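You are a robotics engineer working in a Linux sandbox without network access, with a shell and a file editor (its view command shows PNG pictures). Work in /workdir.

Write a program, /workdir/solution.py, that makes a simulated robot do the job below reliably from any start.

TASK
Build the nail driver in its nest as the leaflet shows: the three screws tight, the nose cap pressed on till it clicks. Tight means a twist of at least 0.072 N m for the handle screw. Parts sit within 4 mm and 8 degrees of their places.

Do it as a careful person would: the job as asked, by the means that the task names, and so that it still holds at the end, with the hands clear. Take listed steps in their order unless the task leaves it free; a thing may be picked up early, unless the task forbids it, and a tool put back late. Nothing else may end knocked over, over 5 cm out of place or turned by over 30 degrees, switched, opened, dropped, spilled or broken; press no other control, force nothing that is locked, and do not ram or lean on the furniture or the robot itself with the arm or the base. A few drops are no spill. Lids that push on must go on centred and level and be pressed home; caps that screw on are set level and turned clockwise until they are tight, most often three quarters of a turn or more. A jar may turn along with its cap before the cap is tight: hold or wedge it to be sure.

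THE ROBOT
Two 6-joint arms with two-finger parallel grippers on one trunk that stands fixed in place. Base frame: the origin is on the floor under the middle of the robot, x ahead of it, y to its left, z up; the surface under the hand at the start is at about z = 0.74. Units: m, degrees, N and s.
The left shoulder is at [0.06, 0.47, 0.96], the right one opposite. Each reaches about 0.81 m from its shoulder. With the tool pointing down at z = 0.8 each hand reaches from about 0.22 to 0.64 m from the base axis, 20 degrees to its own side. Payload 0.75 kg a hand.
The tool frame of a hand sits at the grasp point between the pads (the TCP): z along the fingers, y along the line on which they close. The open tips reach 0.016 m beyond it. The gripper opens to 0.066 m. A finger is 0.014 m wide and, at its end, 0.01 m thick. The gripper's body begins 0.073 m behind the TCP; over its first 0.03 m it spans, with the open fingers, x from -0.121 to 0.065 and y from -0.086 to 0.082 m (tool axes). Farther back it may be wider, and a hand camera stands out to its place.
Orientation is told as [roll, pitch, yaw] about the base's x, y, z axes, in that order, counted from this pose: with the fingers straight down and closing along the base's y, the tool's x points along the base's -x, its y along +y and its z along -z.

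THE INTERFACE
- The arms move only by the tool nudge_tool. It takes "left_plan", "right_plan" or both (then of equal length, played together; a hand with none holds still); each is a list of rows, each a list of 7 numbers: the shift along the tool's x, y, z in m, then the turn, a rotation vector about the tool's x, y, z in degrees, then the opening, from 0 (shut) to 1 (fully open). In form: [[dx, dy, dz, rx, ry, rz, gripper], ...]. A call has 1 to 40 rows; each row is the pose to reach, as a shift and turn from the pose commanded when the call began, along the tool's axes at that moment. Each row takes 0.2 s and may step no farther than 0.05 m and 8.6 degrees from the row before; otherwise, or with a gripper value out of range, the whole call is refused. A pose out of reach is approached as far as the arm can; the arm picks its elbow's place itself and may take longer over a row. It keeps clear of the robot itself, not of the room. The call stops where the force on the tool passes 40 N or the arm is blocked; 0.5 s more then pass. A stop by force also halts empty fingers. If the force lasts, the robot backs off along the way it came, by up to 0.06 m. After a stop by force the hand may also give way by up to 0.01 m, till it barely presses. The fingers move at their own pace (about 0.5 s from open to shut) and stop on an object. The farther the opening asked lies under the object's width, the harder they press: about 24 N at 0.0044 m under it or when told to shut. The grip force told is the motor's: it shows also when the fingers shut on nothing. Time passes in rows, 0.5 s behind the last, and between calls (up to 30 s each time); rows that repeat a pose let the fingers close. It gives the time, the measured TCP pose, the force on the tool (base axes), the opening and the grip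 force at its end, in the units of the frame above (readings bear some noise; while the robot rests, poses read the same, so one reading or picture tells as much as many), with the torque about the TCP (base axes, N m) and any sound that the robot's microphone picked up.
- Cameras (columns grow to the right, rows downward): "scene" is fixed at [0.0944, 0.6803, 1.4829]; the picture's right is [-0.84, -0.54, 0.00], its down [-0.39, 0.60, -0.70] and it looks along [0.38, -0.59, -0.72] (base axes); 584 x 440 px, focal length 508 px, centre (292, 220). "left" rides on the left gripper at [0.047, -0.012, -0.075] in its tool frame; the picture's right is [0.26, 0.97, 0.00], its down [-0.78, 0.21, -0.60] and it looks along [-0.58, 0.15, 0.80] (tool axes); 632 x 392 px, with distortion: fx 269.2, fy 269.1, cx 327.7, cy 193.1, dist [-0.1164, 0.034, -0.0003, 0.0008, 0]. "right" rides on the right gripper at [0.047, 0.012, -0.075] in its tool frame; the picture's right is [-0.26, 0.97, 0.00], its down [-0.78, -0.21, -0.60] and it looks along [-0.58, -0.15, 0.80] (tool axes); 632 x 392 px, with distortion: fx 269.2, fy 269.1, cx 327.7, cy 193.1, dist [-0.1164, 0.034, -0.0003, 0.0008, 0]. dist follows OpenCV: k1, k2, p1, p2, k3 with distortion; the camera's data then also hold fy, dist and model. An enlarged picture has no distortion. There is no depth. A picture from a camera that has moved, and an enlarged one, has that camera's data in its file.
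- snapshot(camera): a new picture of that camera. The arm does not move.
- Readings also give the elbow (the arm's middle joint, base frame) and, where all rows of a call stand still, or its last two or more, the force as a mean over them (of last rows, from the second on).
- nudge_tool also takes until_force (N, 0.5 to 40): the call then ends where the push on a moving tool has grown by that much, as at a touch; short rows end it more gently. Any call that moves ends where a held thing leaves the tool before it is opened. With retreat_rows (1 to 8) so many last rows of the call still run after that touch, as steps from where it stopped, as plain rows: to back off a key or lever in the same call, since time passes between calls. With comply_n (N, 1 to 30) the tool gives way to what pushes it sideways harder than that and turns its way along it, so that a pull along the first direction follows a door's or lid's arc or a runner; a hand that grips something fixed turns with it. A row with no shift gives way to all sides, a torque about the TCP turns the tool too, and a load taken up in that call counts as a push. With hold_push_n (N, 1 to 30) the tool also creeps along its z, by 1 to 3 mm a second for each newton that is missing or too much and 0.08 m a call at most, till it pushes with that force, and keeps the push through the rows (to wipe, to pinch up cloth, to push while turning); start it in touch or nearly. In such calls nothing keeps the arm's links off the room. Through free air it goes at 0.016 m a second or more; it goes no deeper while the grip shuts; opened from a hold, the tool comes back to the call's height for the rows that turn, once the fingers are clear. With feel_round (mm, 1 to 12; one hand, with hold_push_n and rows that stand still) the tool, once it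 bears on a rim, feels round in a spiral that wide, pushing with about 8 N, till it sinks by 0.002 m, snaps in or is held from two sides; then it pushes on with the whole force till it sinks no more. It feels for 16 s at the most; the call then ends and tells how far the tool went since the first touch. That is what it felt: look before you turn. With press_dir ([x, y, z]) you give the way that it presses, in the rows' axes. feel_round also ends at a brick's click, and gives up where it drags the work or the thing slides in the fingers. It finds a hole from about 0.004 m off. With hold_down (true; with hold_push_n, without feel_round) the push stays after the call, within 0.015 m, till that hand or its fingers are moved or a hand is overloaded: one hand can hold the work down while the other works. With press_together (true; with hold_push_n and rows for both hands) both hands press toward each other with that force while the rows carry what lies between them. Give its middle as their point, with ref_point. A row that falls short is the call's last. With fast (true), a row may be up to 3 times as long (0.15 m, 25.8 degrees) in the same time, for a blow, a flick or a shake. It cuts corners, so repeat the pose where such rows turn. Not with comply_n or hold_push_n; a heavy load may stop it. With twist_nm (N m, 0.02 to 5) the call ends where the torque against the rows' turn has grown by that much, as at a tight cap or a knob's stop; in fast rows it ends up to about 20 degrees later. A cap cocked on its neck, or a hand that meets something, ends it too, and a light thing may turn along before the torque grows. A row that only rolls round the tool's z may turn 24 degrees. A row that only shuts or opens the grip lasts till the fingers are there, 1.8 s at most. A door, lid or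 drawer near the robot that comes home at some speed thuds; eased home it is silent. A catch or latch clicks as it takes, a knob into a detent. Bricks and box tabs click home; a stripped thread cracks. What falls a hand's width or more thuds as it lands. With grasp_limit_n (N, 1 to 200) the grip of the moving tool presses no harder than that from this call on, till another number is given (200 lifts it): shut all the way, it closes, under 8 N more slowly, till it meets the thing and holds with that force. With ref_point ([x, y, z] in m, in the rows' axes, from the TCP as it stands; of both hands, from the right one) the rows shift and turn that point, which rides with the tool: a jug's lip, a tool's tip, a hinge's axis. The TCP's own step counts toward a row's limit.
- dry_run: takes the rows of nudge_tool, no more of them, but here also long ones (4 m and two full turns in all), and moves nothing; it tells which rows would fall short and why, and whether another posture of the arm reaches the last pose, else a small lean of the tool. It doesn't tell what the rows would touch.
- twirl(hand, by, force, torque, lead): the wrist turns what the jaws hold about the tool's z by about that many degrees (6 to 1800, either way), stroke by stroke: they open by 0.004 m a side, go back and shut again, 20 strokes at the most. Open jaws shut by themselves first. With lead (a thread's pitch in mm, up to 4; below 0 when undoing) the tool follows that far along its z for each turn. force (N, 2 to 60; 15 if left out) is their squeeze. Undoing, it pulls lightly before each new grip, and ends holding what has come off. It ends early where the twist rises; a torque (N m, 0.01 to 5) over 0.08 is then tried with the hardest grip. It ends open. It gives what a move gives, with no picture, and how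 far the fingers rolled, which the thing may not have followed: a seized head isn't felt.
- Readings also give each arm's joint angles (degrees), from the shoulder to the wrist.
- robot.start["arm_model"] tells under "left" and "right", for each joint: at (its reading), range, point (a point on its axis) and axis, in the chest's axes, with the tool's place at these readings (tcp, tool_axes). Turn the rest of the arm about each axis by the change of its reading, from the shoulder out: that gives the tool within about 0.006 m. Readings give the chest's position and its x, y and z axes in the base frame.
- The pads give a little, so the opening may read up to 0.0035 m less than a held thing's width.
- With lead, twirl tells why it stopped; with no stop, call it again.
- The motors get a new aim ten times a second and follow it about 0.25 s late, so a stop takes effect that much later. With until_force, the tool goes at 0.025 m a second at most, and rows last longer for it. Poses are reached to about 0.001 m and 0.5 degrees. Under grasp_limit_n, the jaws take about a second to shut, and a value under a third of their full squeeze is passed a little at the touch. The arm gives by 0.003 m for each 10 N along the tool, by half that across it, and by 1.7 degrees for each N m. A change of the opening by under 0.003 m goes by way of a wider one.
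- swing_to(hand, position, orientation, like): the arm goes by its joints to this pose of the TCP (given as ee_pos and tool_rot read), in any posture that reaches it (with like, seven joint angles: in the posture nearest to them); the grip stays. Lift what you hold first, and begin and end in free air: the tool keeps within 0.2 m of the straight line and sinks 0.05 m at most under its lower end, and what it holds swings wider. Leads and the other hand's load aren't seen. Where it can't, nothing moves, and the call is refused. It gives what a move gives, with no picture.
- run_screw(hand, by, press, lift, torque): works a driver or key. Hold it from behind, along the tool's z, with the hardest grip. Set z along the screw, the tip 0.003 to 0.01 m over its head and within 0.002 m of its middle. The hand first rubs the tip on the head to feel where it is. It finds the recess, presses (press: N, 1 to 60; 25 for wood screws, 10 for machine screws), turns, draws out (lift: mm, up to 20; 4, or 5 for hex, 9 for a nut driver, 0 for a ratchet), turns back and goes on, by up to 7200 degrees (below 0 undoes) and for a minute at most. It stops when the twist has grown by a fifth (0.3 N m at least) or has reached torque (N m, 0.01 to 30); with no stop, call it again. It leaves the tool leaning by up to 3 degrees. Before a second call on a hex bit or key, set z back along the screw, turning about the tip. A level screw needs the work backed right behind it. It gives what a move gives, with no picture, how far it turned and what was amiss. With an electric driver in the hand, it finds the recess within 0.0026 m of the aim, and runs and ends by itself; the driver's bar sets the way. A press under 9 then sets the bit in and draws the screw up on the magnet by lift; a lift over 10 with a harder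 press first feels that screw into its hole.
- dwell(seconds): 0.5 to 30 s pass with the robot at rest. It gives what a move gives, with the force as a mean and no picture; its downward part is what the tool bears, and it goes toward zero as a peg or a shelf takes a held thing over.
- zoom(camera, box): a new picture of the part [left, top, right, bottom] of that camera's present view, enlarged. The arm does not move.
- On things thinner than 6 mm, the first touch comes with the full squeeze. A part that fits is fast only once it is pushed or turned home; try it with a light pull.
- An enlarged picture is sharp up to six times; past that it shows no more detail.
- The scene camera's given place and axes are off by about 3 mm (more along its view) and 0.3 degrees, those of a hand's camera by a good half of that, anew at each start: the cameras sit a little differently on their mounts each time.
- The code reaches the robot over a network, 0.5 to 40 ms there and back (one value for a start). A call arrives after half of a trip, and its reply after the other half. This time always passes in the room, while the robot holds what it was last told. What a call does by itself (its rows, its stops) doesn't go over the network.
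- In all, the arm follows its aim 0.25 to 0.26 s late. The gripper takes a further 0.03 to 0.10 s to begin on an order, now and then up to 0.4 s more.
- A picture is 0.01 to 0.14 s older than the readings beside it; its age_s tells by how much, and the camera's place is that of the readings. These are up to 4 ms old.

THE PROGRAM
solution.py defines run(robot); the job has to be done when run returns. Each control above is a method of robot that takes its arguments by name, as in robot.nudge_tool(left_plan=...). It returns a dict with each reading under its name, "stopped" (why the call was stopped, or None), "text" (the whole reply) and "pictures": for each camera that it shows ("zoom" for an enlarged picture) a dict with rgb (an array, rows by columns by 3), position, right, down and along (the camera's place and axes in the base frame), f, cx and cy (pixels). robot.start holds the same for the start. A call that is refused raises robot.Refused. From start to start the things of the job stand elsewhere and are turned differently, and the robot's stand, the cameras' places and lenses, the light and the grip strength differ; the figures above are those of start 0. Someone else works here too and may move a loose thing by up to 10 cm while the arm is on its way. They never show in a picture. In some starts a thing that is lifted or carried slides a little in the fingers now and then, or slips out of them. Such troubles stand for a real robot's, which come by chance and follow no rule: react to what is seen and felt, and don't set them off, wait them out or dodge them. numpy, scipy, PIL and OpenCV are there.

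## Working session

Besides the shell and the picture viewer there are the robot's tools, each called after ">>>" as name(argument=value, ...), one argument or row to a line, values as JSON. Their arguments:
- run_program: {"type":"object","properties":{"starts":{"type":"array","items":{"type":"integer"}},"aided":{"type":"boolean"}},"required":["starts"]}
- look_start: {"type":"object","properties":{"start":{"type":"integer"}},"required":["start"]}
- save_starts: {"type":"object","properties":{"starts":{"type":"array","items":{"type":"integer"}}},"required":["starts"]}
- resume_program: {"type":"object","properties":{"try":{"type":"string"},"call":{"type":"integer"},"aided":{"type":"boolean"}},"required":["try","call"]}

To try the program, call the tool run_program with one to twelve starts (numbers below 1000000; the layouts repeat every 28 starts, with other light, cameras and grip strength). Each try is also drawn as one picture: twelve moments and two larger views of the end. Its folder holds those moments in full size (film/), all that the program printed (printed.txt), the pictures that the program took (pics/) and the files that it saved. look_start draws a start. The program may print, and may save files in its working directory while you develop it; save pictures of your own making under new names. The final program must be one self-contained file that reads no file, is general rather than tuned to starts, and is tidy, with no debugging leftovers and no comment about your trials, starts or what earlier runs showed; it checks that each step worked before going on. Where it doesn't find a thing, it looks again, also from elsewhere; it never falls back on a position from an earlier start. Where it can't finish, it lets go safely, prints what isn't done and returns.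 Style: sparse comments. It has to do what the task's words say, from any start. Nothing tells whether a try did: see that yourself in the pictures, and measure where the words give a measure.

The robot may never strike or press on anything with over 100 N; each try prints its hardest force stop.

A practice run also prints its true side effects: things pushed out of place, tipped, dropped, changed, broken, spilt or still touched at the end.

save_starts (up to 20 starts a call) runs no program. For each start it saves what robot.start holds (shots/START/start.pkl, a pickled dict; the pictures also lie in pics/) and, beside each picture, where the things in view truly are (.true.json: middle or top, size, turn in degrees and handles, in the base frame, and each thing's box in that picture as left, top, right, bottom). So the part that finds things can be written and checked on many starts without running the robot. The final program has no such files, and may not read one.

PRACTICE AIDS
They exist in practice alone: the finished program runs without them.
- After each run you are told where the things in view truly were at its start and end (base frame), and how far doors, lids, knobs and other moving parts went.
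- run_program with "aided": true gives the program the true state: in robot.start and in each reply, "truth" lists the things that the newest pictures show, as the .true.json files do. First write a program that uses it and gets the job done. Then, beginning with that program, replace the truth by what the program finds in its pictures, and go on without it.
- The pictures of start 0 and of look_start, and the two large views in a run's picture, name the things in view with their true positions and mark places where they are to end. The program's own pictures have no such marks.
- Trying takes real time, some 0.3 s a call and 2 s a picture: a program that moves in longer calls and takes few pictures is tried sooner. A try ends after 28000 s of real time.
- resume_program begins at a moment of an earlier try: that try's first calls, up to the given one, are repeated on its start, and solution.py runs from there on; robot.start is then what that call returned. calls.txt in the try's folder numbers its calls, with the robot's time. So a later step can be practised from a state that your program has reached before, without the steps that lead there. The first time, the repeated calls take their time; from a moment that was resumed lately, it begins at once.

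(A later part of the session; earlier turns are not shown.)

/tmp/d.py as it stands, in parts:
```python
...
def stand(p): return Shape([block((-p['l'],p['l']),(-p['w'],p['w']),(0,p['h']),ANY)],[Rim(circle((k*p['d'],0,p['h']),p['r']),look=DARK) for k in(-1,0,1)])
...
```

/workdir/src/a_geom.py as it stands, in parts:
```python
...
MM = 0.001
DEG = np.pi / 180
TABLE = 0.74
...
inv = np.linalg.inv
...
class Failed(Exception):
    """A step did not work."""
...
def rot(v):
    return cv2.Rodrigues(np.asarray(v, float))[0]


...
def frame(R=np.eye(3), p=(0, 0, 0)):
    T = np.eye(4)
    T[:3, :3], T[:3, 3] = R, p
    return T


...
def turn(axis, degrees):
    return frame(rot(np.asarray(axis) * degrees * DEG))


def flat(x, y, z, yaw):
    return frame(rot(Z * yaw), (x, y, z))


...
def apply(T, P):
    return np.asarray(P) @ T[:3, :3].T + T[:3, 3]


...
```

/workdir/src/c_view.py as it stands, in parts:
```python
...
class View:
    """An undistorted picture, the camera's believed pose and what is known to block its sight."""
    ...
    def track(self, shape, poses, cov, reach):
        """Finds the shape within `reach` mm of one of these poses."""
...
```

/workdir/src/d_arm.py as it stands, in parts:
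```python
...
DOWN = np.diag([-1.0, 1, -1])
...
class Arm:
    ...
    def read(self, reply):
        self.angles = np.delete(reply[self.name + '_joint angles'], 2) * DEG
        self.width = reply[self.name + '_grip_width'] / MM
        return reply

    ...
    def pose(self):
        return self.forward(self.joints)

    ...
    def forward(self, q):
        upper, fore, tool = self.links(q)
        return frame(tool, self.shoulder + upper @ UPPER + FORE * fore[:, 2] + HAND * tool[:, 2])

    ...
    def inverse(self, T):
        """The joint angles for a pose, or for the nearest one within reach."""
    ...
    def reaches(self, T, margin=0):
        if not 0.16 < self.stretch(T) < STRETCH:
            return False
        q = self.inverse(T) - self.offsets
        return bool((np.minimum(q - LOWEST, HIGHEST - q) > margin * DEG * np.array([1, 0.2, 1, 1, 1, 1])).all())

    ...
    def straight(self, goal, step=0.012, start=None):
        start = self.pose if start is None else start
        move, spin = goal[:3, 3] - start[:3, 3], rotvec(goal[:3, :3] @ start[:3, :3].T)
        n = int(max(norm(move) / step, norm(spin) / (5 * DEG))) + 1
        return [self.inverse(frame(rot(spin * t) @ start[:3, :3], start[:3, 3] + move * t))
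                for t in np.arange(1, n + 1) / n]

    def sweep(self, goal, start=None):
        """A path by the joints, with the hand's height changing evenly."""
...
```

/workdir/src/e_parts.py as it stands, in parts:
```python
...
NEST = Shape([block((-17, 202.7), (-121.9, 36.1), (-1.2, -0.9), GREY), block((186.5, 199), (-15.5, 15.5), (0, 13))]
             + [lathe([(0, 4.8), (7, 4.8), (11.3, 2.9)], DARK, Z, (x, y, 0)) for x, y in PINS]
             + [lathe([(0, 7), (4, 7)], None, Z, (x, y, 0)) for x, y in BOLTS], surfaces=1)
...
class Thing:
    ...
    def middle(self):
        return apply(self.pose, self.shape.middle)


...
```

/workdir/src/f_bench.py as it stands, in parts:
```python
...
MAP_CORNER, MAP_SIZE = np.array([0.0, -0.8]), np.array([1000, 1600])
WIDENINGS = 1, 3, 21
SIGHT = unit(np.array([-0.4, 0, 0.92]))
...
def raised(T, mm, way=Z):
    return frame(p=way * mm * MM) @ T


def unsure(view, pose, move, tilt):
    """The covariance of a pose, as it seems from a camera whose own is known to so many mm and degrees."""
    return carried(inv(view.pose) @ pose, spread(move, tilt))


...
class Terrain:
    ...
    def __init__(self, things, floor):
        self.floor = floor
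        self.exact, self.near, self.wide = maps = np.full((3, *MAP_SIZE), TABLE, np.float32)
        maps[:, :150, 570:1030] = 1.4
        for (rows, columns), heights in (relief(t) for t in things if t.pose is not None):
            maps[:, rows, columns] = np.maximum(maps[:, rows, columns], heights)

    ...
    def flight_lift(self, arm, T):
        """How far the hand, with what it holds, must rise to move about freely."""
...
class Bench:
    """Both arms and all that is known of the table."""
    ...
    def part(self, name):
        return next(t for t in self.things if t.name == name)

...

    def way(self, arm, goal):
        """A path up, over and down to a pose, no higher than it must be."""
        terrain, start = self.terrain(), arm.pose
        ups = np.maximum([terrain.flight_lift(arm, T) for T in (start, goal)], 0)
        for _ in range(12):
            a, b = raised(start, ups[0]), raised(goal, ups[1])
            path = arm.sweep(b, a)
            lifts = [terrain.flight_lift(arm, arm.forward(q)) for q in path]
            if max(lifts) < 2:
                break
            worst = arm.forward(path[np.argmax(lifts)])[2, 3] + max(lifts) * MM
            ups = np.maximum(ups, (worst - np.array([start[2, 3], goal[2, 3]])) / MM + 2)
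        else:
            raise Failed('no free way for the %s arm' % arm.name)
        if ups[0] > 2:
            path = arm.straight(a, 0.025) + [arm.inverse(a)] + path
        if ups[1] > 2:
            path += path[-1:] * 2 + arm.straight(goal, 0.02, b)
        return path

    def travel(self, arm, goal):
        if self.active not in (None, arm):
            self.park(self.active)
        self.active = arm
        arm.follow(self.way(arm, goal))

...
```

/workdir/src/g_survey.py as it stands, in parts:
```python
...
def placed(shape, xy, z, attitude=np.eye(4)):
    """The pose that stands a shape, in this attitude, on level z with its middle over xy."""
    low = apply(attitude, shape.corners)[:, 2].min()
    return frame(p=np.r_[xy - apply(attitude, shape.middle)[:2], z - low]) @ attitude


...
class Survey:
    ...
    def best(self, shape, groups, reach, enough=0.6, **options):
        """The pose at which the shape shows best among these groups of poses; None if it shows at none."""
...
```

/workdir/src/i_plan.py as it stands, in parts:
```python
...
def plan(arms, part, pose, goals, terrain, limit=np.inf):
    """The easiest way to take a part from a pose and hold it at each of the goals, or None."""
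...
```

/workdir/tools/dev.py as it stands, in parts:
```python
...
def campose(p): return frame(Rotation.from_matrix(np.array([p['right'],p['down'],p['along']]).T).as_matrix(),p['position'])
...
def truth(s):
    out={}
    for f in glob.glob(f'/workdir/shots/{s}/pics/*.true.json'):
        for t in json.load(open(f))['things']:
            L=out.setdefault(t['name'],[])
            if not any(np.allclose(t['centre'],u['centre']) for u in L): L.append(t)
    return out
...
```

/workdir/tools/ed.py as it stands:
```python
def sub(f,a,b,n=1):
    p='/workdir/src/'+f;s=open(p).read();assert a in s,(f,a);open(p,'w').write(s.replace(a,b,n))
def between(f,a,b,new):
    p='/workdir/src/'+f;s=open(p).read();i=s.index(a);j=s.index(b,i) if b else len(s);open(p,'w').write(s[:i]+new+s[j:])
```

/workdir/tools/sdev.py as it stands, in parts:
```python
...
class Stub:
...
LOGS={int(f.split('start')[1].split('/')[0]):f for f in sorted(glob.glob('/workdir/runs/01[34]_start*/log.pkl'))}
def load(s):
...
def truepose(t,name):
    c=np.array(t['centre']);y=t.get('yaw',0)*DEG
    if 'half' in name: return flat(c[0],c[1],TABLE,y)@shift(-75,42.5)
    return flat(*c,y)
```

```bash
cd /workdir; cat src/h_search.py src/i_plan.py src/j_hands.py; cat tools/harness.py; cat /tmp/x3.py; cat tools/dev.py tools/sdev.py tools/vdev.py tools/ed.py tools/build.sh
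```

```text
class Searcher(Bench):
    """Looks round the table."""

    def shoot(self, arm, point, distance, choice=400, points=None, margin=20):
        """Goes to look at a point and takes a shot; None if the arm cannot get a view of it."""
        pose = self.vantage(arm, np.asarray(point), distance, choice)
        if pose is None:
            return None
        arm.opening = SPAN
        self.travel(arm, pose)
        return self.shot(arm, points, margin)

    def nearer(self, point):
        return min(self.arms, key=lambda a: norm(a.shoulder - point) - 0.04 * (a is self.active))

    def overview(self, jog=0.0):
        spots = [(x + jog, y + jog, TABLE) for k, y in enumerate(np.arange(0.36, -0.5, -0.16))
                 for x in (0.32, 0.48, 0.64)[::(-1) ** k]] + [(0.52, -0.45 + jog, 0.85), (0.45, -0.3 + jog, 0.85)]
        shots = [self.shoot(self.left if y > -0.03 else self.right, (x, y, z), 0.39) for x, y, z in spots]
        return [shot for shot in shots if shot]

    def first_look(self):
        """Calibrates the cameras and the arms, and finds everything."""
        for arm in self.arms:
            arm.settle()
        self.park(self.right)
        driver = self.part('driver')
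        for jog in (0, 0.05, -0.05):
            self.shots += self.overview(jog)
            for arm in self.arms:
                self.find_fingers(arm, self.shots)
            survey = Survey(self, self.shots)
            if self.nest.pose is None:
                self.edge = survey.table_edge()
                self.nest.pose = survey.find_nest()
            if self.nest.pose is None:
                continue
            for k in survey.best_views(NEST, self.nest.pose, 12):
                self.sight_nest(self.shots[k])
            survey = Survey(self, self.shots)
            self.leaflet.pose, driver.pose = survey.find_leaflet(), survey.find_driver()
            if self.leaflet.pose is not None and driver.pose is not None:
                break
        if self.nest.pose is None or driver.pose is None:
            raise Failed('the nest or the screwdriver was not found')
        if self.leaflet.pose is None:
            self.leaflet.pose = flat(self.nest.middle[0] + 0.25, self.nest.middle[1], TABLE, 0)
        self.rack.pose, self.floor = driver.pose, TABLE + 0.09
        for arm in (self.right, self.left):
            self.tune(arm)
        self.take_stock(self.shots)
        self.floor = TABLE + 0.04

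    def tune(self, arm):
        """Finishes an arm's calibration with near views of the nest."""
        for distance in np.linspace(0.28, 0.19, 6):
            shot = self.shoot(arm, self.nest.middle, distance, 12, apply(self.nest.pose, NEST.corners), 15)
            if shot:
                self.shots.append(shot)
                self.sight_nest(shot)

    def take_stock(self, shots):
        """Finds all that is missing in these shots."""
        if self.rack.pose is None or self.part('driver').pose is None:
            self.rack.pose = self.part('driver').pose = Survey(self, shots).find_driver()
        if self.board.pose is None and any(p.cradled for p in self.parts):
            self.board.pose = Survey(self, shots).find_board()
        for part in self.parts:
            if part.pose is None and part.cradled:
                part.pose = None if self.board.pose is None else self.board.pose @ part.cradle
            elif part.pose is None and part.name not in ('screw', 'driver'):
                part.pose = Survey(self, shots).find_part(part)
        if self.stand.pose is None:
            self.stand.pose = Survey(self, shots).find_stand()
        missing = [p for p in self.parts if p.name == 'screw' and p.pose is None]
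        for poses in Survey(self, shots).candidates(missing[0], 7) if missing else ():
            middle = apply(poses[0], missing[0].shape.middle)
            if all(p.pose is None or norm(p.middle - middle) > 0.02 for p in self.parts if p.name == 'screw'):
                missing[0].pose = self.inspect(missing[0], middle)
                missing = [p for p in missing if p.pose is None]
                if not missing:
                    break

    def inspect(self, part, point):
        """Looks closely for a small part round a point."""
        arm = self.nearer(point)
        shots = [self.shoot(arm, point, 0.2, choice, point[None], 45) for choice in (200, 8, 8)]
        survey = Survey(self, [shot for shot in shots if shot])
        groups = [g for g in survey.candidates(part, 3) if norm(apply(g[0], part.shape.middle) - point) < 0.03] if survey.views else []
        pose = survey.best(part.shape, groups, 4, 0.62)
        log('inspect', point / MM, len(groups), survey.score if groups else 0)
        return pose

# ---------------------------------------------------------------- choosing grasps

Stance = namedtuple('Stance', 'cost tool spin gap lift')
Move = namedtuple('Move', 'cost arm grasp pick places')


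def way_out(T):
    """The steepest direction in which the fingers can leave what is between them."""
    return unit(Z - T[2, 1] * T[:3, 1])


def stance(arm, pose, spins, grasp, terrain, gaps, drop=0.0):
    """The easiest way for an arm to have a part in this grasp at this pose, or up to `drop` mm over it."""
    tools = pose @ spins @ grasp.pose
    costs, best = arm.strain(tools), None
    for k in np.argsort(costs)[:np.isfinite(costs).sum()]:
        if best and best.cost < costs[k]:
            break
        T = tools[k]
        if not (arm.reaches(T, 4) and arm.reaches(raised(T, 45), 2)):
            continue
        for gap in gaps:
            lift = max(terrain.finger_lift(raised(T, h, way_out(T)), grasp.width + 2 * gap) for h in (0, 8, 20)) + 1
            cost = costs[k] + 0.3 * (gaps[0] - gap) + 0.25 * max(lift, 0)
            if lift <= drop and (not best or cost < best.cost) and terrain.body_lift(arm, raised(T, max(lift, 0))) < 0:
                best = Stance(cost, T, spins[k], gap, max(lift, 0))
    return best


def estimates(arm, part, pose, spins):
    """For each grasp, the least strain of holding the part at this pose."""
    return arm.strain((pose @ spins)[:, None] @ np.array([g.pose for g in part.grasps])).min(axis=0)


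def plan(arms, part, pose, goals, terrain, limit=np.inf):
    """The easiest way to take a part from a pose and hold it at each of the goals, or None."""
    options, best = [], None
    for arm in arms:
        least = estimates(arm, part, pose, part.spins) + sum(estimates(arm, part, goal, part.plays) for goal in goals)
        options += [(cost + g.cost, arm, g) for cost, g in zip(least, part.grasps)]
    for least, arm, grasp in sorted(options, key=lambda o: o[0]):
        if least >= limit:
            break
        stances = [stance(arm, pose, part.spins, grasp, terrain, (min(6, (SPAN - grasp.width) / 2), 3))]
        for goal in goals:
            stances.append(stances[-1] and stance(arm, goal, part.plays, grasp, terrain, (3,), part.drop))
        if stances[-1] and grasp.cost + sum(s.cost for s in stances) < limit:
            limit = grasp.cost + sum(s.cost for s in stances)
            best = Move(limit, arm, grasp, stances[0], stances[1:])
    return best

# ---------------------------------------------------------------- moving parts

TIPS = frame(p=TIP * MM)


class Handler(Searcher):
    """Picks parts up and sets them in place, by sight."""

    def drift(self, view, anchors):
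        """The correction of the hand's pose that the things in view ask for, and the camera's covariance after it."""
        camera, cov = view.pose, spread(2.5, 0.6)
        for things, reach in ((anchors, 9), (anchors[1:], 1))[:len(anchors)]:
            first = things[0]
            group, T = Group([(t.shape, inv(first.pose) @ t.pose) for t in things]), inv(camera) @ first.pose
            prior = carried(T, cov) + loose(group, first.pose, 0.3, 0.15)
            seen, seen_cov, share = view.track(group, [view.pose @ T], prior, reach)
            show(view, Thing(first.name, group), seen, share)
            if share > 0.45:
                T = inv(view.pose) @ seen
                camera, cov = first.pose @ inv(T), carried(inv(T), seen_cov)
        return camera @ inv(view.pose), cov

    def locate(self, arm, anchors=(), doubt=1.0):
        """Updates how the part lies in the fingers; gives the correction of the hand's pose."""
        part, hand = arm.held, arm.pose
        points = apply(hand @ arm.hold, part.shape.corners)
        own = self.view(arm, points, 30)
        drift, own_cov = self.drift(own, anchors)
        pose = hand @ arm.hold
        cov = carried(inv(TIPS) @ arm.hold, spread(np.array([2, 0.5, 2]) * doubt, np.array([1.5, 4, 1.5]) * doubt))
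        poses = [hand @ TIPS @ turn(Y, a * doubt) @ inv(TIPS) @ arm.hold for a in (0, -4, 4, -8, 8)]
        seen, seen_cov, share = own.track(part.shape, poses, cov, 3 * doubt)
        show(own, part, seen, share)
        shares = [share]
        if share > 0.45:
            pose, cov = seen, seen_cov
        if self.watcher:
            side = self.view(self.watcher, points[norm(points - apply(pose, part.lead), axis=1) < 0.1], 35)
            side_drift, side_cov = self.drift(side, anchors)
            there = inv(side_drift) @ drift
            cov = 2 * cov + carried(inv(own.pose) @ pose, own_cov) + carried(inv(side.pose) @ there @ pose, side_cov)
            seen, _, share = side.track(part.shape, [there @ pose], cov, 1 + 3 * doubt)
            show(side, part, seen, share)
            shares.append(share)
            if share > 0.45:
                pose = inv(there) @ seen
        DEV['held'] = np.array(shares), untwist(inv(hand @ TIPS) @ pose @ inv(arm.hold) @ TIPS) / U6
        arm.hold = inv(hand) @ pose
        return drift

    def sight(self, arm, part):
        """Takes a close look at a part that is about to be picked; None if it is not there."""
        view = self.view(arm, apply(part.pose, part.shape.corners), 45 if part.cradled else 25)
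        if part.cradled:
            drift = self.drift(view, [self.board])[0]
            poses, reach = [inv(drift) @ part.pose], 3
            cov = spread([1, 0.7, 0.5], [0.1, 0.5, 0.7])
        else:
            poses, reach = turned(part.shape, part.pose, (0, -5, 5)), 8
            cov = loose(part.shape, part.pose, 4, 4) + unsure(view, part.pose, 0.7, 0.2)
        seen, _, share = view.track(part.shape, poses, cov, reach)
        show(view, part, seen, share)
        log('sight', part.name, '%.2f' % share, untwist(inv(part.pose) @ seen) / U6)
        return seen if share > 0.4 else None

    def pick(self, part, move, lift=25):
        arm, grasp, stance = move.arm, move.grasp, move.pick
        arm.opening = grasp.width + 2 * stance.gap
        terrain, way = self.terrain(), way_out(stance.tool)
        height = next((h for h in range(35, 200, 5) if terrain.flight_lift(arm, raised(stance.tool, h, way)) < 0), 200)
        self.travel(arm, raised(stance.tool, height, way))
        seen = self.sight(arm, part)
        if seen is None:
            raise Lost(part)
        pose = rested(part.shape, part.pose, seen)
        tool = pose @ stance.spin @ grasp.pose
        arm.go(raised(tool, 16, way), 1.2)
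        if part.name == 'button spring':
            arm.go(raised(tool, 6, way), 0.8)
            arm.grip(13)
            arm.go(raised(tool, -4.5), step=0.003, free=False)
        else:
            arm.go(tool, 1.2, 0.005)
        miss = arm.miss(tool)
        arm.grip(0)
        log('pick miss', miss, 'width %.1f' % arm.width)
        if not grasp.width - 5 < arm.width < grasp.width + 2:
            arm.grip(grasp.width + 2 * stance.gap)
            arm.go(raised(tool, height, way))
            raise Lost(part)
        hold = inv(arm.pose) @ pose @ stance.spin
        hold = shift(y=-(hold @ grasp.pose)[1, 3] / MM) @ hold
        arm.take(part, hold)
        part.pose, part.cradled = None, False
        arm.go(raised(arm.pose, lift))
        self.locate(arm)
        log('lifted', *DEV['held'])

    def align(self, arm, target, anchors, back, within=0.9):
        """Brings the held part to a pose by sight; gives the way from true poses to the hand's own there."""
        for _ in range(5):
            arm.go(back @ target @ inv(arm.hold), within)
            back = inv(self.locate(arm, anchors, 0.5))
            miss = arm.miss(back @ target @ inv(arm.hold))
            log('align', miss @ self.nest.pose[:3, :3], *DEV['held'])
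            if norm(miss * (1, 1, 0.4)) < within:
                break
        return back

    def release(self, arm, pose):
        part, way = arm.held, way_out(arm.pose)
        arm.let_go(3)
        part.pose = pose
        if self.watcher: show(self.view(self.watcher, apply(pose, part.shape.corners), 35), part, pose, arm.width)
        arm.go(raised(arm.pose, 35, way), step=0.007)

    def insert(self, part, move, goal, anchors):
        """Lowers the held part along its route, and starts over where it catches on something."""
        arm, place = move.arm, move.places[0]
        route = [raised(raised(goal @ place.spin, x, self.nest.pose[:3, 0]), max(z, place.lift)) for x, z in part.route]
        tools = [T @ inv(arm.hold) for T in (raised(route[0], 8), route[-1], raised(route[0], 35))]
        self.travel(arm, tools[0])
        points = apply(route[0], part.lead) + np.outer((2, 8), Z * MM)
        with self.watching(arm, points, tools):
            back = inv(self.locate(arm, anchors))
            log('over', self.watcher and self.watcher.name, *DEV['held'])
            for attempt in range(8):
                back = self.align(arm, route[0], anchors, back)
                for target in route[1:]:
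                    arm.go(back @ target @ inv(arm.hold), step=0.004, free=False)
                    back = inv(self.locate(arm, anchors, 0.5))
                    high = (apply(arm.pose @ arm.hold, part.shape.corners) - apply(back @ target, part.shape.corners))[:, 2] / MM
                    log('step', arm.miss(back @ target @ inv(arm.hold)) @ self.nest.pose[:3, :3], 'high %.1f %.1f' % (high.min(), high.max()), *DEV['held'])
                    if high.max() > 3:
                        arm.go(raised(arm.pose, (route[0][2, 3] - target[2, 3]) / MM - high.min()))
                        break
                else:
                    break
            self.release(arm, goal)
            return self.check([a for a in (arm, self.watcher) if a], part, anchors)

    def check(self, arms, part, anchors):
        """Where a part that was just set down lies."""
        pose, cov = part.pose, carried(frame(p=-part.shape.middle), spread(2, 3))
        for arm in arms:
            view = self.view(arm, apply(part.pose, part.shape.corners), 35)
            drift, camera_cov = self.drift(view, anchors)
            prior = cov + carried(inv(view.pose) @ inv(drift) @ pose, camera_cov)
            seen, seen_cov, share = view.track(part.shape, [inv(drift) @ pose], prior, 5)
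            show(view, part, seen, share)
            if share > 0.45:
                pose, cov = drift @ seen, 2 * seen_cov
            log('check', part.name, '%.2f' % share, untwist(inv(part.pose) @ pose) / U6)
        return pose

# ---- development harness
import pickle, os, time, traceback
np.set_printoptions(precision=2,suppress=True,linewidth=200)
U6=np.r_[[MM]*3,[DEG]*3]
class Counted:
    def __init__(s,r): s.r,s.n,s.start,s.truth,s.t=r,0,r.start,[],0;s.Refused=r.Refused;s.start={**pickle.load(open('/workdir/shots/0/start.pkl','rb')),**r.start}
    def __getattr__(s,name):
        f=getattr(s.r,name)
        def g(**k):
            out=f(**k);s.n+=1;s.t=out.get('time',s.t);s.last=out
            if out.get('truth') and out.get('pictures'): s.truth=out['truth']
            return out
        return g
DEV=dict(robot=None,view=None,im=None,k=0,t0=time.time(),out=None)
def log(*a):
    if DEV['out'] is None: DEV['out']=open('log.txt','w')
    print('%d %.0fs'%(DEV['robot'].n if DEV['robot'] else 0,time.time()-DEV['t0']),*a,file=DEV['out'],flush=True)
def show(view,thing,pose,share):
    if not hasattr(view,'dev'):
        view.dev=D={};D['k']=0;DEV['i']=DEV.get('i',0)+1;D['name']='v%04d_%03d'%(DEV['robot'].n,DEV['i'])
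        D['im']=np.clip(view.rgb*float(min(2.2,110/np.median(view.rgb[...,0]))),0,255).astype(np.uint8)
        D['rec']=dict(rgb=cv2.imencode('.png',view.rgb)[1],f=view.f,centre=view.centre,pose=view.pose,fits=[],
            blockers=[(next((t.name for t in DEV['B'].things if t.shape is s),99. if s is PALM else float(abs(s.solids[0].corners[:,1]).min()*2000-.2)),view.pose@inv(b)) for s,b,_,_ in view.blockers])
    D=view.dev;im=D['im'];col=[(0,255,0),(0,255,255),(255,255,0),(255,0,255)][D['k']%4];D['k']+=1
    for p in view.edges(thing.shape,inv(view.pose)@pose,4)[1]: im[int(round(p[1])),int(round(p[0]))]=col
    cv2.putText(im,'%s %.2f'%(thing.name,share),(3,14+14*D['k']),0,.45,col,1)
    cv2.imwrite(D['name']+'.png',im[...,::-1]);D['rec']['fits'].append((thing.name,pose,share));pickle.dump(D['rec'],open(D['name']+'.pkl','wb'))
def checkpoint(B,name):
    st=dict(things=[{k:v for k,v in t.__dict__.items() if k in('pose','fitted','cradled','state')} for t in B.things],
      arms=[{k:(B.things.index(v) if k=='held' and v else v) for k,v in a.__dict__.items() if k!='robot'} for a in B.arms],
      B={k:v for k,v in B.__dict__.items() if k in('floor','edge','random','memo')},active=B.active and B.active.name,n=B.robot.n)
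    pickle.dump(st,open('state_%s.pkl'%name,'wb'));log('CHECKPOINT',name)
def restore(B,f):
    st=pickle.load(open(f,'rb'))
    for t,d in zip(B.things,st['things']): t.__dict__.update(d)
    for a,d in zip(B.arms,st['arms']):
        a.__dict__.update(d)
        if d['held'] is not None: a.held=B.things[d['held']]
    B.__dict__.update(st['B']);B.active=st['active'] and getattr(B,st['active']);B.robot.n=st['n']
def begin(robot,cls):
    DEV['robot']=robot=Counted(robot);DEV['t0']=time.time();DEV['B']=B=cls(robot);return B
def tr(B,name): return [(t['centre'],t.get('tilt'),t.get('yaw')) for t in B.robot.truth if name in t['name']]
def put(B,part,goal,anchors):
    move=plan(B.arms,part,part.pose,[goal],B.terrain(part))
    log('PLAN',part.name,move and (move.arm.name,round(float(move.cost),2),move.pick.gap,round(float(move.places[0].lift),1),move.places[0].tool[2,:3]))
    B.pick(part,move);seen=B.insert(part,move,goal,anchors)
    log('TRUTH',tr(B,{'pegged half':'pegged','drilled half':'drilled','ram':'brass','button':'release','screw':'handle screw'}.get(part.name,part.name)))
    return seen
def run(robot):
    B=begin(robot,Handler)
    try:
        B.first_look()
        checkpoint(B,'looked')
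        half=B.parts[0]
        for part in [B.parts[k] for k in (0,1,7)]:
            seen=put(B,part,(B.nest.pose if part is half else half.pose)@part.home,[B.nest]+[half]*(part is not half))
            if part is half: half.pose=rested(half.shape,half.pose,seen)
            checkpoint(B,part.name.replace(' ','_'))
        half.shape=CLOSED;half.relief=None,[]
        B.parts[7].pose=None
        for part in B.parts[8:11]:
            part.pose=rested(part.shape,raised(half.pose@part.home,4.8),put(B,part,half.pose@part.home,[B.nest,half]))
        checkpoint(B,'screws')
    except Exception:
        log(traceback.format_exc())
import sys,time,pickle,glob; sys.path.insert(0,'/workdir/tools'); sys.path.insert(0,'/workdir/src')
from viz import save,grid,ortho
from scipy.spatial import cKDTree
for f in sorted(glob.glob('/workdir/src/[a-y]_*.py')): exec(compile(open(f).read(),f,'exec'))
np.set_printoptions(precision=2,suppress=True,linewidth=200)
U6=np.r_[[MM]*3,[DEG]*3]
def draw(v,shape,pose,col=(0,255,0),im=None,gain=None,gap=3):
    if im is None:
        gain=gain or min(2.5,130/np.median(v.rgb[...,0]))
        im=np.clip(v.rgb*float(gain),0,255).astype(np.uint8)
    _,uv,n,_=v.edges(shape,inv(v.pose)@pose,gap)
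    for p in uv: im[int(round(p[1])),int(round(p[0]))]=col
    return im
def campose(p): return frame(Rotation.from_matrix(np.array([p['right'],p['down'],p['along']]).T).as_matrix(),p['position'])
def bundle(make,par,items,rounds=6,sig=2.0,wide=(4,2),fixed=()):
    """items: [view,pose,prior pose,cov,*args]; refines dict par of make(par,*args)"""
    keys=[k for k in par if k not in fixed];par=dict(par);p0=np.array([par[k] for k in keys],float)
    for w in np.geomspace(*wide,rounds):
        A=np.eye(len(keys))/sig**2;b=(p0-[par[k] for k in keys])/sig**2;gs=[];cache={}
        for it in items:
            v,T,prior,cov=it[:4];a=tuple(it[4:])
            if a not in cache: cache[a]=[make(par,*a)]+[make({**par,k:par[k]+.05},*a) for k in keys]
            S=cache[a][0]
            T,_,g=v.fit(S,prior,cov,w,T);it[1]=T;gs.append(g);C=inv(v.pose)@T
            P,uv,n,looks=v.edges(S,C)
            if len(P)<8: continue
            off=np.arange(-w-1,w+1.01,.25);s=v.strength(uv,n,looks,off)
            k=np.argmax(np.sqrt(np.maximum(s,0))*np.exp(-(off/w/1.5)**2)*(s>=np.roll(s,1,1))*(s>np.roll(s,-1,1)),1);miss=off[k]
            wt=np.clip((s[np.arange(len(k)),k]-.02)/.08,0,1)/(1+(miss/(.5*w))**2)**2/2
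            seen=apply(C,P);sl=np.c_[n,-np.sum(n*seen[:,:2],1)/seen[:,2]]*v.f/seen[:,2:]@C[:3,:3];J=np.c_[sl,np.cross(P,sl)]
            def dist(S2):
                _,u2,n2,_=v.edges(S2,C,1.5);d,i=cKDTree(np.c_[u2,8*n2]).query(np.c_[uv,8*n]);return np.where(d<3,np.sum((u2[i]-uv)*n2[i],1),np.nan)
            d0=dist(S);K=np.nan_to_num(np.array([(dist(S2)-d0)/.05 for S2 in cache[a][1:]]).T)
            K=np.clip(K,-2*v.f*MM/seen[:,2:],2*v.f*MM/seen[:,2:])
            W=inv(cov);Ip=W+J.T@(wt[:,None]*J);JK=J.T@(wt[:,None]*K);rp=J.T@(wt*miss)-W@untwist(inv(prior)@T)
            A+=K.T@(wt[:,None]*K)-JK.T@np.linalg.solve(Ip,JK);b+=K.T@(wt*miss)-JK.T@np.linalg.solve(Ip,rp)
        d=np.clip(np.linalg.solve(A,b),-1,1)
        for k,x in zip(keys,d): par[k]+=x
        print('good %.3f step %.2f'%(np.mean(gs),abs(d).max()))
    print(' '.join('%s=%.2f(%.2f)'%(k,par[k],s) for k,s in zip(keys,np.sqrt(np.diag(inv(A))))))
    return par
import json
def truth(s):
    out={}
    for f in glob.glob(f'/workdir/shots/{s}/pics/*.true.json'):
        for t in json.load(open(f))['things']:
            L=out.setdefault(t['name'],[])
            if not any(np.allclose(t['centre'],u['centre']) for u in L): L.append(t)
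    return out
def mkview(l,w=66):
    v=View(dict(rgb=l[4],f=l[5],cx=l[6][0]+.5,cy=l[6][1]+.5),l[7],[(fingers(w),l[8])]);return v
def aspic(v): return dict(rgb=v.rgb,f=v.f,cx=v.centre[0]+.5,cy=v.centre[1]+.5,position=v.pose[:3,3],right=v.pose[:3,0],down=v.pose[:3,1],along=v.pose[:3,2])
def sideview(v,c,ax,xr,yr,s,g=5,gain=1.6):
    ey=unit(np.cross(ax,c-v.pose[:3,3]));return ortho(aspic(v),c,ax,ey,xr,yr,s=s,grid=g,gain=gain)
exec(open('/workdir/tools/dev.py').read())
class Stub:
    def __init__(s): s.start=pickle.load(open('/workdir/shots/0/start.pkl','rb'))
LOGS={int(f.split('start')[1].split('/')[0]):f for f in sorted(glob.glob('/workdir/runs/01[34]_start*/log.pkl'))}
def load(s):
    log=pickle.load(open(LOGS[s],'rb'));B=Bench(Stub());T={}
    for l in log:
        a=getattr(B,l['arm']);a.mount=l['mount'];p=l['pic']
        if p['rgb'].ndim<3: p['rgb']=cv2.imdecode(p['rgb'],1)
        B.shots.append(Shot(a,l['angles'],l['width'],p))
        for t in l['truth']:
            L=T.setdefault(t['name'],[])
            if not any(np.allclose(t['centre'],u['centre'],atol=.003) for u in L): L.append(t)
    return B,T
def truenest(T):
    st=T['striker stand'][0]['centre'] if 'striker stand' in T else T['rusty striker'][0]['centre']
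    return flat(st[0]+.02,st[1]-.515,.746,-np.pi/2)
def calibrated(s):
    B,T=load(s);f='/tmp/cal%d.pkl'%s
    import os
    if not os.path.exists(f):
        Survey(B).find_nest();pickle.dump((B.left.offsets,B.right.offsets,B.nest.pose),open(f,'wb'))
    B.left.offsets,B.right.offsets,B.nest.pose=pickle.load(open(f,'rb'));return B,T
def picture(S,z):
    return np.dstack([S.mosaic(z,[v.soft[...,c]-10 for v in S.views]) for c in range(3)])[::-1,::-1]
def truepose(t,name):
    c=np.array(t['centre']);y=t.get('yaw',0)*DEG
    if 'half' in name: return flat(c[0],c[1],TABLE,y)@shift(-75,42.5)
    return flat(*c,y)
exec(open('/workdir/tools/sdev.py').read())
BB=Bench(Stub())
def loadview(f):
    r=pickle.load(open(f,'rb'));bl=[]
    for n,T in r['blockers']:
        bl.append((BB.part(n).shape if isinstance(n,str) else (PALM if n>70 else fingers(n)),T))
    v=View(dict(rgb=cv2.imdecode(r['rgb'],1),f=r['f'],cx=r['centre'][0]+.5,cy=r['centre'][1]+.5),r['pose'],bl)
    v.rec=r;return v
def sub(f,a,b,n=1):
    p='/workdir/src/'+f;s=open(p).read();assert a in s,(f,a);open(p,'w').write(s.replace(a,b,n))
def between(f,a,b,new):
    p='/workdir/src/'+f;s=open(p).read();i=s.index(a);j=s.index(b,i) if b else len(s);open(p,'w').write(s[:i]+new+s[j:])
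#!/bin/sh
cd /workdir; cat src/[a-y]_*.py "$@" > solution.py; python3 -m py_compile solution.py
```

```bash
cd /workdir; ls runs/029_start58 | head -30; cat runs/029_start58/log.txt | tail -40; tail -5 runs/029_start58/calls.txt
```

```text
calls.txt
film
film.png
log.txt
pics
printed.txt
solution.py
46 58s fingers left [0.45 1.   1.   1.   1.   1.   1.  ] [ 2.97  1.17 -0.1 ]
46 58s fingers right [1. 1. 1. 1. 1. 1. 1.] [ 0.73  0.95 -1.39]
76 151s Traceback (most recent call last):
  File "solution.py", line 1567, in run
    B.first_look()
    ~~~~~~~~~~~~^^
  File "solution.py", line 1267, in first_look
    self.take_stock(self.shots)
    ~~~~~~~~~~~~~~~^^^^^^^^^^^^
  File "solution.py", line 1295, in take_stock
    missing[0].pose = self.inspect(missing[0], middle)
                      ~~~~~~~~~~~~^^^^^^^^^^^^^^^^^^^^
  File "solution.py", line 1303, in inspect
    shots = [self.shoot(arm, point, 0.2, choice, point[None], 45) for choice in (200, 8, 8)]
             ~~~~~~~~~~^^^^^^^^^^^^^^^^^^^^^^^^^^^^^^^^^^^^^^^^^^
  File "solution.py", line 1226, in shoot
    self.travel(arm, pose)
    ~~~~~~~~~~~^^^^^^^^^^^
  File "solution.py", line 908, in travel
    arm.follow(self.way(arm, goal))
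               ~~~~~~~~^^^^^^^^^^^
  File "solution.py", line 897, in way
    raise Failed('no free way for the %s arm' % arm.name)
<run_path>.Failed: no free way for the right arm

72 193.2 s nudge_tool
73 196.9 s nudge_tool
74 197.0 s zoom
75 202.0 s nudge_tool
76 202.0 s zoom
```

View /workdir/shots/2/pics/000_scene.png

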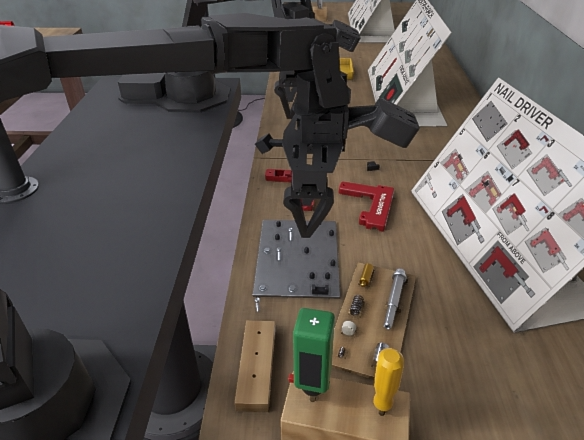

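```bash
cd /workdir; for d in runs/014_start*; do echo $d $(stat -c %y $d/solution.py | cut -c12-19) $(stat -c %y $d/log.pkl | cut -c12-19) $(stat -c %y $d/film.png | cut -c12-19) $(ls -t $d/pics | tail -1 | xargs -I{} stat -c %y $d/pics/{} | cut -c12-19); done; nproc; free -g; df -h /workdir | tail -1; du -sh runs
```

```text
runs/014_start29 07:43:31 07:44:43 00:00:00 00:00:00
runs/014_start30 07:43:29 07:44:40 00:00:00 00:00:00
runs/014_start31 07:43:08 07:44:28 00:00:00 00:00:00
runs/014_start32 07:43:32 07:44:54 00:00:00 00:00:00
runs/014_start35 07:41:48 07:43:17 00:00:00 00:00:00
runs/014_start36 07:41:44 07:43:14 00:00:00 00:00:00
runs/014_start39 07:43:33 07:44:47 00:00:00 00:00:00
runs/014_start43 07:43:09 07:44:22 00:00:00 00:00:00
runs/014_start44 07:42:51 07:44:15 00:00:00 00:00:00
runs/014_start49 07:41:34 07:43:00 00:00:00 00:00:00
runs/014_start52 07:43:06 07:44:22 00:00:00 00:00:00
runs/014_start55 07:41:44 07:43:18 00:00:00 00:00:00
2
               total        used        free      shared  buff/cache   available
Mem:               3           0           3           0           0           3
Swap:              0           0           0
/dev/vda        252G  2.5G   79G   3% /
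943M	runs
```

```bash
cd /workdir; cat > /tmp/p1.py <<'EOF'
exec(open('/workdir/tools/ed.py').read())
between('f_bench.py','    def way(self, arm, goal):','    def travel(', '''    def hop(self, arm, start, goal, terrain):
        """A path up, over and down between two poses, no higher than it must be; empty if there is none."""
        ups = np.maximum([terrain.flight_lift(arm, T) for T in (start, goal)], 0)
        for _ in range(8):
            a, b = raised(start, ups[0]), raised(goal, ups[1])
            if max(a[2, 3], b[2, 3]) > CEILING:
                break
            path = arm.sweep(b, a)
            poses = [arm.forward(q) for q in path]
            lifts = [terrain.flight_lift(arm, T) for T in poses]
            if max(lifts) < 2:
                rise = arm.straight(a, 0.025, start) + [arm.inverse(a)] if ups[0] > 2 else []
                return rise + path + (path[-1:] * 2 + arm.straight(goal, 0.02, b) if ups[1] > 2 else [])
            worst = poses[np.argmax(lifts)][2, 3] + max(lifts) * MM
            ups = np.maximum(ups, (worst - np.array([start[2, 3], goal[2, 3]])) / MM + 2)
        return []

    def way(self, arm, goal):
        """A free path to a pose, if need be by way of another one high up."""
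        terrain, start = self.terrain(), arm.pose
        path = self.hop(arm, start, goal, terrain)
        for _ in range(60):
            if path:
                return path
            place = np.array([0.38, -arm.side * 0.3, 1.1]) + self.random.normal(size=3) * (0.05, 0.1, 0.02)
            via = frame(rot(Z * self.random.uniform(-np.pi, np.pi)) @ DOWN, place)
            if arm.reaches(via, 5):
                legs = self.hop(arm, start, via, terrain), self.hop(arm, via, goal, terrain)
                path = all(legs) and legs[0] + legs[1]
        raise Failed('no free way for the %s arm' % arm.name)

''')
sub('f_bench.py','WIDENINGS = 1, 3, 21','WIDENINGS, CEILING = (1, 3, 21), 1.3')
sub('f_bench.py','maps[:, :150, 570:1030] = 1.4','maps[:, :160, 570:1030] = np.linspace(4, TABLE, 160)[:, None]')
EOF
python3 /tmp/p1.py
cat > /tmp/a1.py <<'EOF'
exec(open('/workdir/tools/sdev.py').read())
for s in range(28):
    T=truth(s)
    if s==0: print(T.keys()); print(T.get('works board'),T.get('brass ram'),T.get('release button'),T.get('handle screw'))
    st=T.get('screw stand')
    if not st: print(s,'no stand',[k for k in T if 'str' in k]); continue
EOF
python3 /tmp/a1.py
```

```text
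dict_keys(['pegged handle half', 'collared nail tube', 'brass ram', 'ram spring', 'nylon buffer', 'release button', 'button spring', 'drilled handle half', 'handle screw', 'chrome nose cap', 'electric cross screwdriver', 'screw stand', 'cross screwdriver', 'works board'])
[{'name': 'works board', 'centre': [0.528, -0.119, 0.749], 'size': [0.24, 0.112, 0.018], 'yaw': -98.0, 'tilt': 0, 'foot_top_z': [0.74, 0.758], 'box': [267, 125, 371, 198]}] [{'name': 'brass ram', 'centre': [0.507, -0.036, 0.757], 'size': [0.018, 0.018, 0.053], 'yaw': -8.0, 'tilt': 90, 'foot_top_z': [0.747, 0.767], 'box': [299, 170, 319, 187]}] [{'name': 'release button', 'centre': [0.537, 0.087, 0.747], 'size': [0.024, 0.032, 0.014], 'yaw': 162.0, 'tilt': 0, 'foot_top_z': [0.74, 0.754], 'box': [256, 201, 273, 217]}] [{'name': 'handle screw', 'centre': [0.321, 0.12, 0.76], 'size': [0.009, 0.009, 0.029], 'yaw': -27.0, 'tilt': 0, 'foot_top_z': [0.746, 0.775], 'box': [351, 253, 356, 266]}, {'name': 'handle screw', 'centre': [0.284, 0.105, 0.754], 'size': [0.009, 0.009, 0.029], 'yaw': -112.0, 'tilt': 0, 'foot_top_z': [0.74, 0.769], 'box': [372, 259, 378, 271]}, {'name': 'handle screw', 'centre': [0.372, -0.152, 0.754], 'size': [0.009, 0.009, 0.029], 'yaw': -112.0, 'tilt': 0, 'foot_top_z': [0.74, 0.769], 'box': [388, 165, 393, 176]}]
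2 no stand []
4 no stand []
9 no stand []
13 no stand []
17 no stand []
24 no stand []
25 no stand []
```

```bash
cd /workdir; cat > tools/lay.py <<'EOF'
exec(open('/workdir/tools/sdev.py').read())
NAMES={'pegged half':'pegged handle half','drilled half':'drilled handle half','button':'release button','screw':'handle screw'}
def nestof(s):
    T=truth(s)
    if 'screw stand' in T:
        c=T['screw stand'][0]['centre'];return flat(c[0]+.1,c[1]+.35,.746,-np.pi/2)
    p=pickle.load(open(f'/workdir/shots/{s}/start.pkl','rb'))['pictures']['scene'];v=View(p,campose(p));best=[]
    for x in (.362,.412,.462):
        for y in np.arange(-.035,.166,.05):
            N=flat(x,y,.746,-np.pi/2);best.append((v.track(NEST,[N],unsure(v,N,4,.4),10)[2],x,y))
    b=max(best);return flat(b[1],b[2],.746,-np.pi/2)
def layout(s):
    T=truth(s)
    for k in LOGS:
        if k%28==s: T={**T,**load(k)[1]}
    B=Bench(Stub());B.nest.pose=nestof(s);B.floor=TABLE+.04;B.edge=B.nest.pose[0,3]-.168
    if 'works board' in T:
        t=T['works board'][0];B.board.pose=flat(*t['centre'][:2],TABLE,t['yaw']*DEG)
    if 'electric cross screwdriver' in T:
        t=T['electric cross screwdriver'][0];B.rack.pose=B.part('driver').pose=flat(*t['centre'][:2],TABLE+.006,t['yaw']*DEG)
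    B.leaflet.pose=flat(B.nest.middle[0]+.27,B.nest.middle[1],TABLE,0)
    B.stand.pose=flat(B.nest.pose[0,3]-.1,B.nest.pose[1,3]-.35,TABLE,-np.pi/2)
    k=0
    for p in B.parts:
        if p.cradled: p.pose=None if B.board.pose is None else B.board.pose@p.cradle
        elif p.name=='screw':
            L=T.get('handle screw',[])
            if k<len(L):
                t=L[k];p.pose=placed(p.shape,t['centre'][:2],t['foot_top_z'][0],turn(Z,t['yaw'])@turn(Y,85.5 if t['tilt']>45 else 0))
            k+=1
        elif p.name in NAMES and NAMES[p.name] in T: p.pose=truepose(T[NAMES[p.name]][0],p.name)
    return B,T
EOF
cat > /tmp/a1.py <<'EOF'
exec(open('/workdir/tools/lay.py').read())
for s in range(28):
    B,T=layout(s);N=B.nest.pose
    out=[]
    scr=[(apply(inv(N),p.middle)/MM)[:2].round().astype(int).tolist() for p in B.parts[8:11] if p.pose is not None]
    for p in B.parts[8:11]: 
        if p.pose is not None and abs(apply(inv(N),p.middle)/MM-(90,-40,0))[0]<110 and abs(apply(inv(N),p.middle)/MM-(90,-40,0))[1]<80: p.keep=p.pose;p.pose=None
    for k,p in enumerate(B.parts[:11]):
        if hasattr(p,'keep'): p.pose=p.keep
        if p.pose is None: out.append('?');p.pose=N@p.home;continue
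        m=plan(B.arms,p,p.pose,[N@p.home],B.terrain(p))
        out.append('NONE' if m is None else '%s%.1f'%(m.arm.name[0],m.cost));p.pose=N@p.home
    print(s,(N[:2,3]/MM).round().astype(int),' '.join(out),scr,flush=True)
EOF
time python3 /tmp/a1.py
```

```text
0 [412 115] l0.0 r0.8 r3.1 r1.0 r1.6 r2.2 l0.5 l0.0 l1.0 l1.2 r1.7 [[-5, -91], [10, -128], [267, -40]]
1 [462  15] l1.2 r0.3 r1.6 r0.3 r0.6 r1.2 l0.9 l1.3 r1.7 r1.0 r1.0 [[184, -14], [78, -38], [275, -53]]
2 [412  15] l0.8 r0.0 r0.9 r0.2 r0.2 r0.6 l0.3 l0.8 r1.2 r1.0 NONE [[109, -78], [235, -109], [49, -59]]
3 [445  74] l0.4 r1.5 r2.4 r1.5 r1.2 r1.6 l2.4 l1.6 r2.6 r1.0 r1.3 [[385, 186], [371, -73], [244, -54]]
4 [412  65] l0.2 r0.5 r1.6 r0.4 r0.6 r1.0 l0.0 l0.8 l1.1 NONE r1.1 [[79, -49], [124, -43], [460, 153]]
5 [462  65] l0.8 ? ? ? ? ? l1.6 l2.0 r2.7 r1.0 r1.3 [[292, -31], [261, 6], [337, 136]]
6 [412  65] l0.2 ? ? ? ? ? l0.0 l0.2 r2.0 r1.0 NONE [[323, 13], [64, -84], [27, -73]]
7 [462  15] l1.2 r0.7 r1.5 r0.6 r0.6 r0.8 NONE l2.8 r1.7 r1.0 r1.0 [[70, -39], [171, -79], [105, -151]]
8 [412 115] l0.0 r1.4 r2.9 l0.9 r1.6 r2.0 NONE l0.0 r3.2 r1.0 l1.0 [[302, -13], [128, -56], [155, -147]]
9 [412  15] l0.8 ? ? ? ? ? r0.4 l0.9 r1.2 NONE r1.0 [[98, -44], [41, -91], [162, -71]]
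10 [412  65] l0.2 ? ? ? ? ? r0.2 l0.2 NONE r1.0 r1.1 [[83, -17], [169, -32], [138, -39]]
11 [412 -35] r0.9 r0.0 r0.8 r0.2 r0.2 r0.7 r0.3 NONE r1.0 NONE r1.0 [[236, -41], [60, 3], [-4, -151]]
12 [412 115] l0.0 ? ? ? ? ? l0.0 l0.0 l2.2 r1.0 r1.7 [[232, -98], [275, -39], [320, 14]]
13 [462  65] l0.8 ? ? ? ? ? NONE l1.0 NONE r1.0 r1.3 [[34, -68], [328, -32], [228, -60]]
14 [412  15] l0.8 ? ? ? ? ? l0.3 l0.8 r1.2 r1.0 NONE [[242, -134], [269, -32], [26, -27]]
15 [462 165] l0.0 r2.9 NONE r4.3 r4.6 r4.7 l0.6 l0.0 l1.6 l1.1 NONE [[232, -100], [-54, -75], [375, 265]]
16 [377 184] l0.0 r0.9 l4.8 l0.7 l2.4 NONE l1.2 l0.0 l1.0 l1.1 r3.0 [[69, -31], [269, -112], [321, 36]]
17 [462  65] l0.8 ? ? ? ? ? l0.2 l0.8 r2.7 NONE ? [[299, 24], [24, 3]]
18 [412  65] l0.2 ? ? ? ? ? l0.0 NONE r2.0 r1.0 r1.1 [[233, -133], [169, -46], [293, -44]]
19 [462 -35] r2.4 ? ? ? ? ? NONE r2.6 r1.2 r1.0 r1.0 [[273, -50], [333, -19], [228, -96]]
20 [412 -35] l1.8 r0.0 r0.8 r0.2 r0.2 r0.5 r1.3 l1.8 r1.1 NONE r1.0 [[52, 60], [64, -20], [-44, -62]]
21 [462 165] l0.3 ? ? ? ? ? NONE l0.3 NONE l1.1 l1.5 [[188, 55], [125, -148], [234, -126]]
22 [412 115] l0.0 ? ? ? ? ? r0.8 l1.3 l1.3 r1.0 l1.0 [[199, -149], [288, -148], [108, -52]]
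23 [412  65] l0.2 ? ? ? ? ? l0.0 l0.8 NONE r1.0 r1.1 [[245, 5], [141, -87], [473, -112]]
24 [362  65] l0.0 r0.0 r1.1 r0.2 r0.3 r1.1 l0.1 l0.1 l1.9 NONE r1.0 [[55, 126], [121, 0], [466, -105]]
25 [412  65] l0.2 ? ? ? ? ? r0.1 NONE l1.0 r1.8 r1.1 [[49, -78], [93, 93], [389, 175]]
26 [462 -35] r1.3 ? ? ? ? ? r3.2 NONE r1.3 r1.0 NONE [[-15, -20], [275, -39], [105, 2]]
27 [462 -35] r1.3 r0.2 r0.9 r0.2 r0.2 r0.7 r0.0 r3.2 r4.1 r1.0 r1.0 [[67, 187], [251, -89], [62, -164]]
real	3m6.105s
user	2m59.673s
sys	0m5.959s
```

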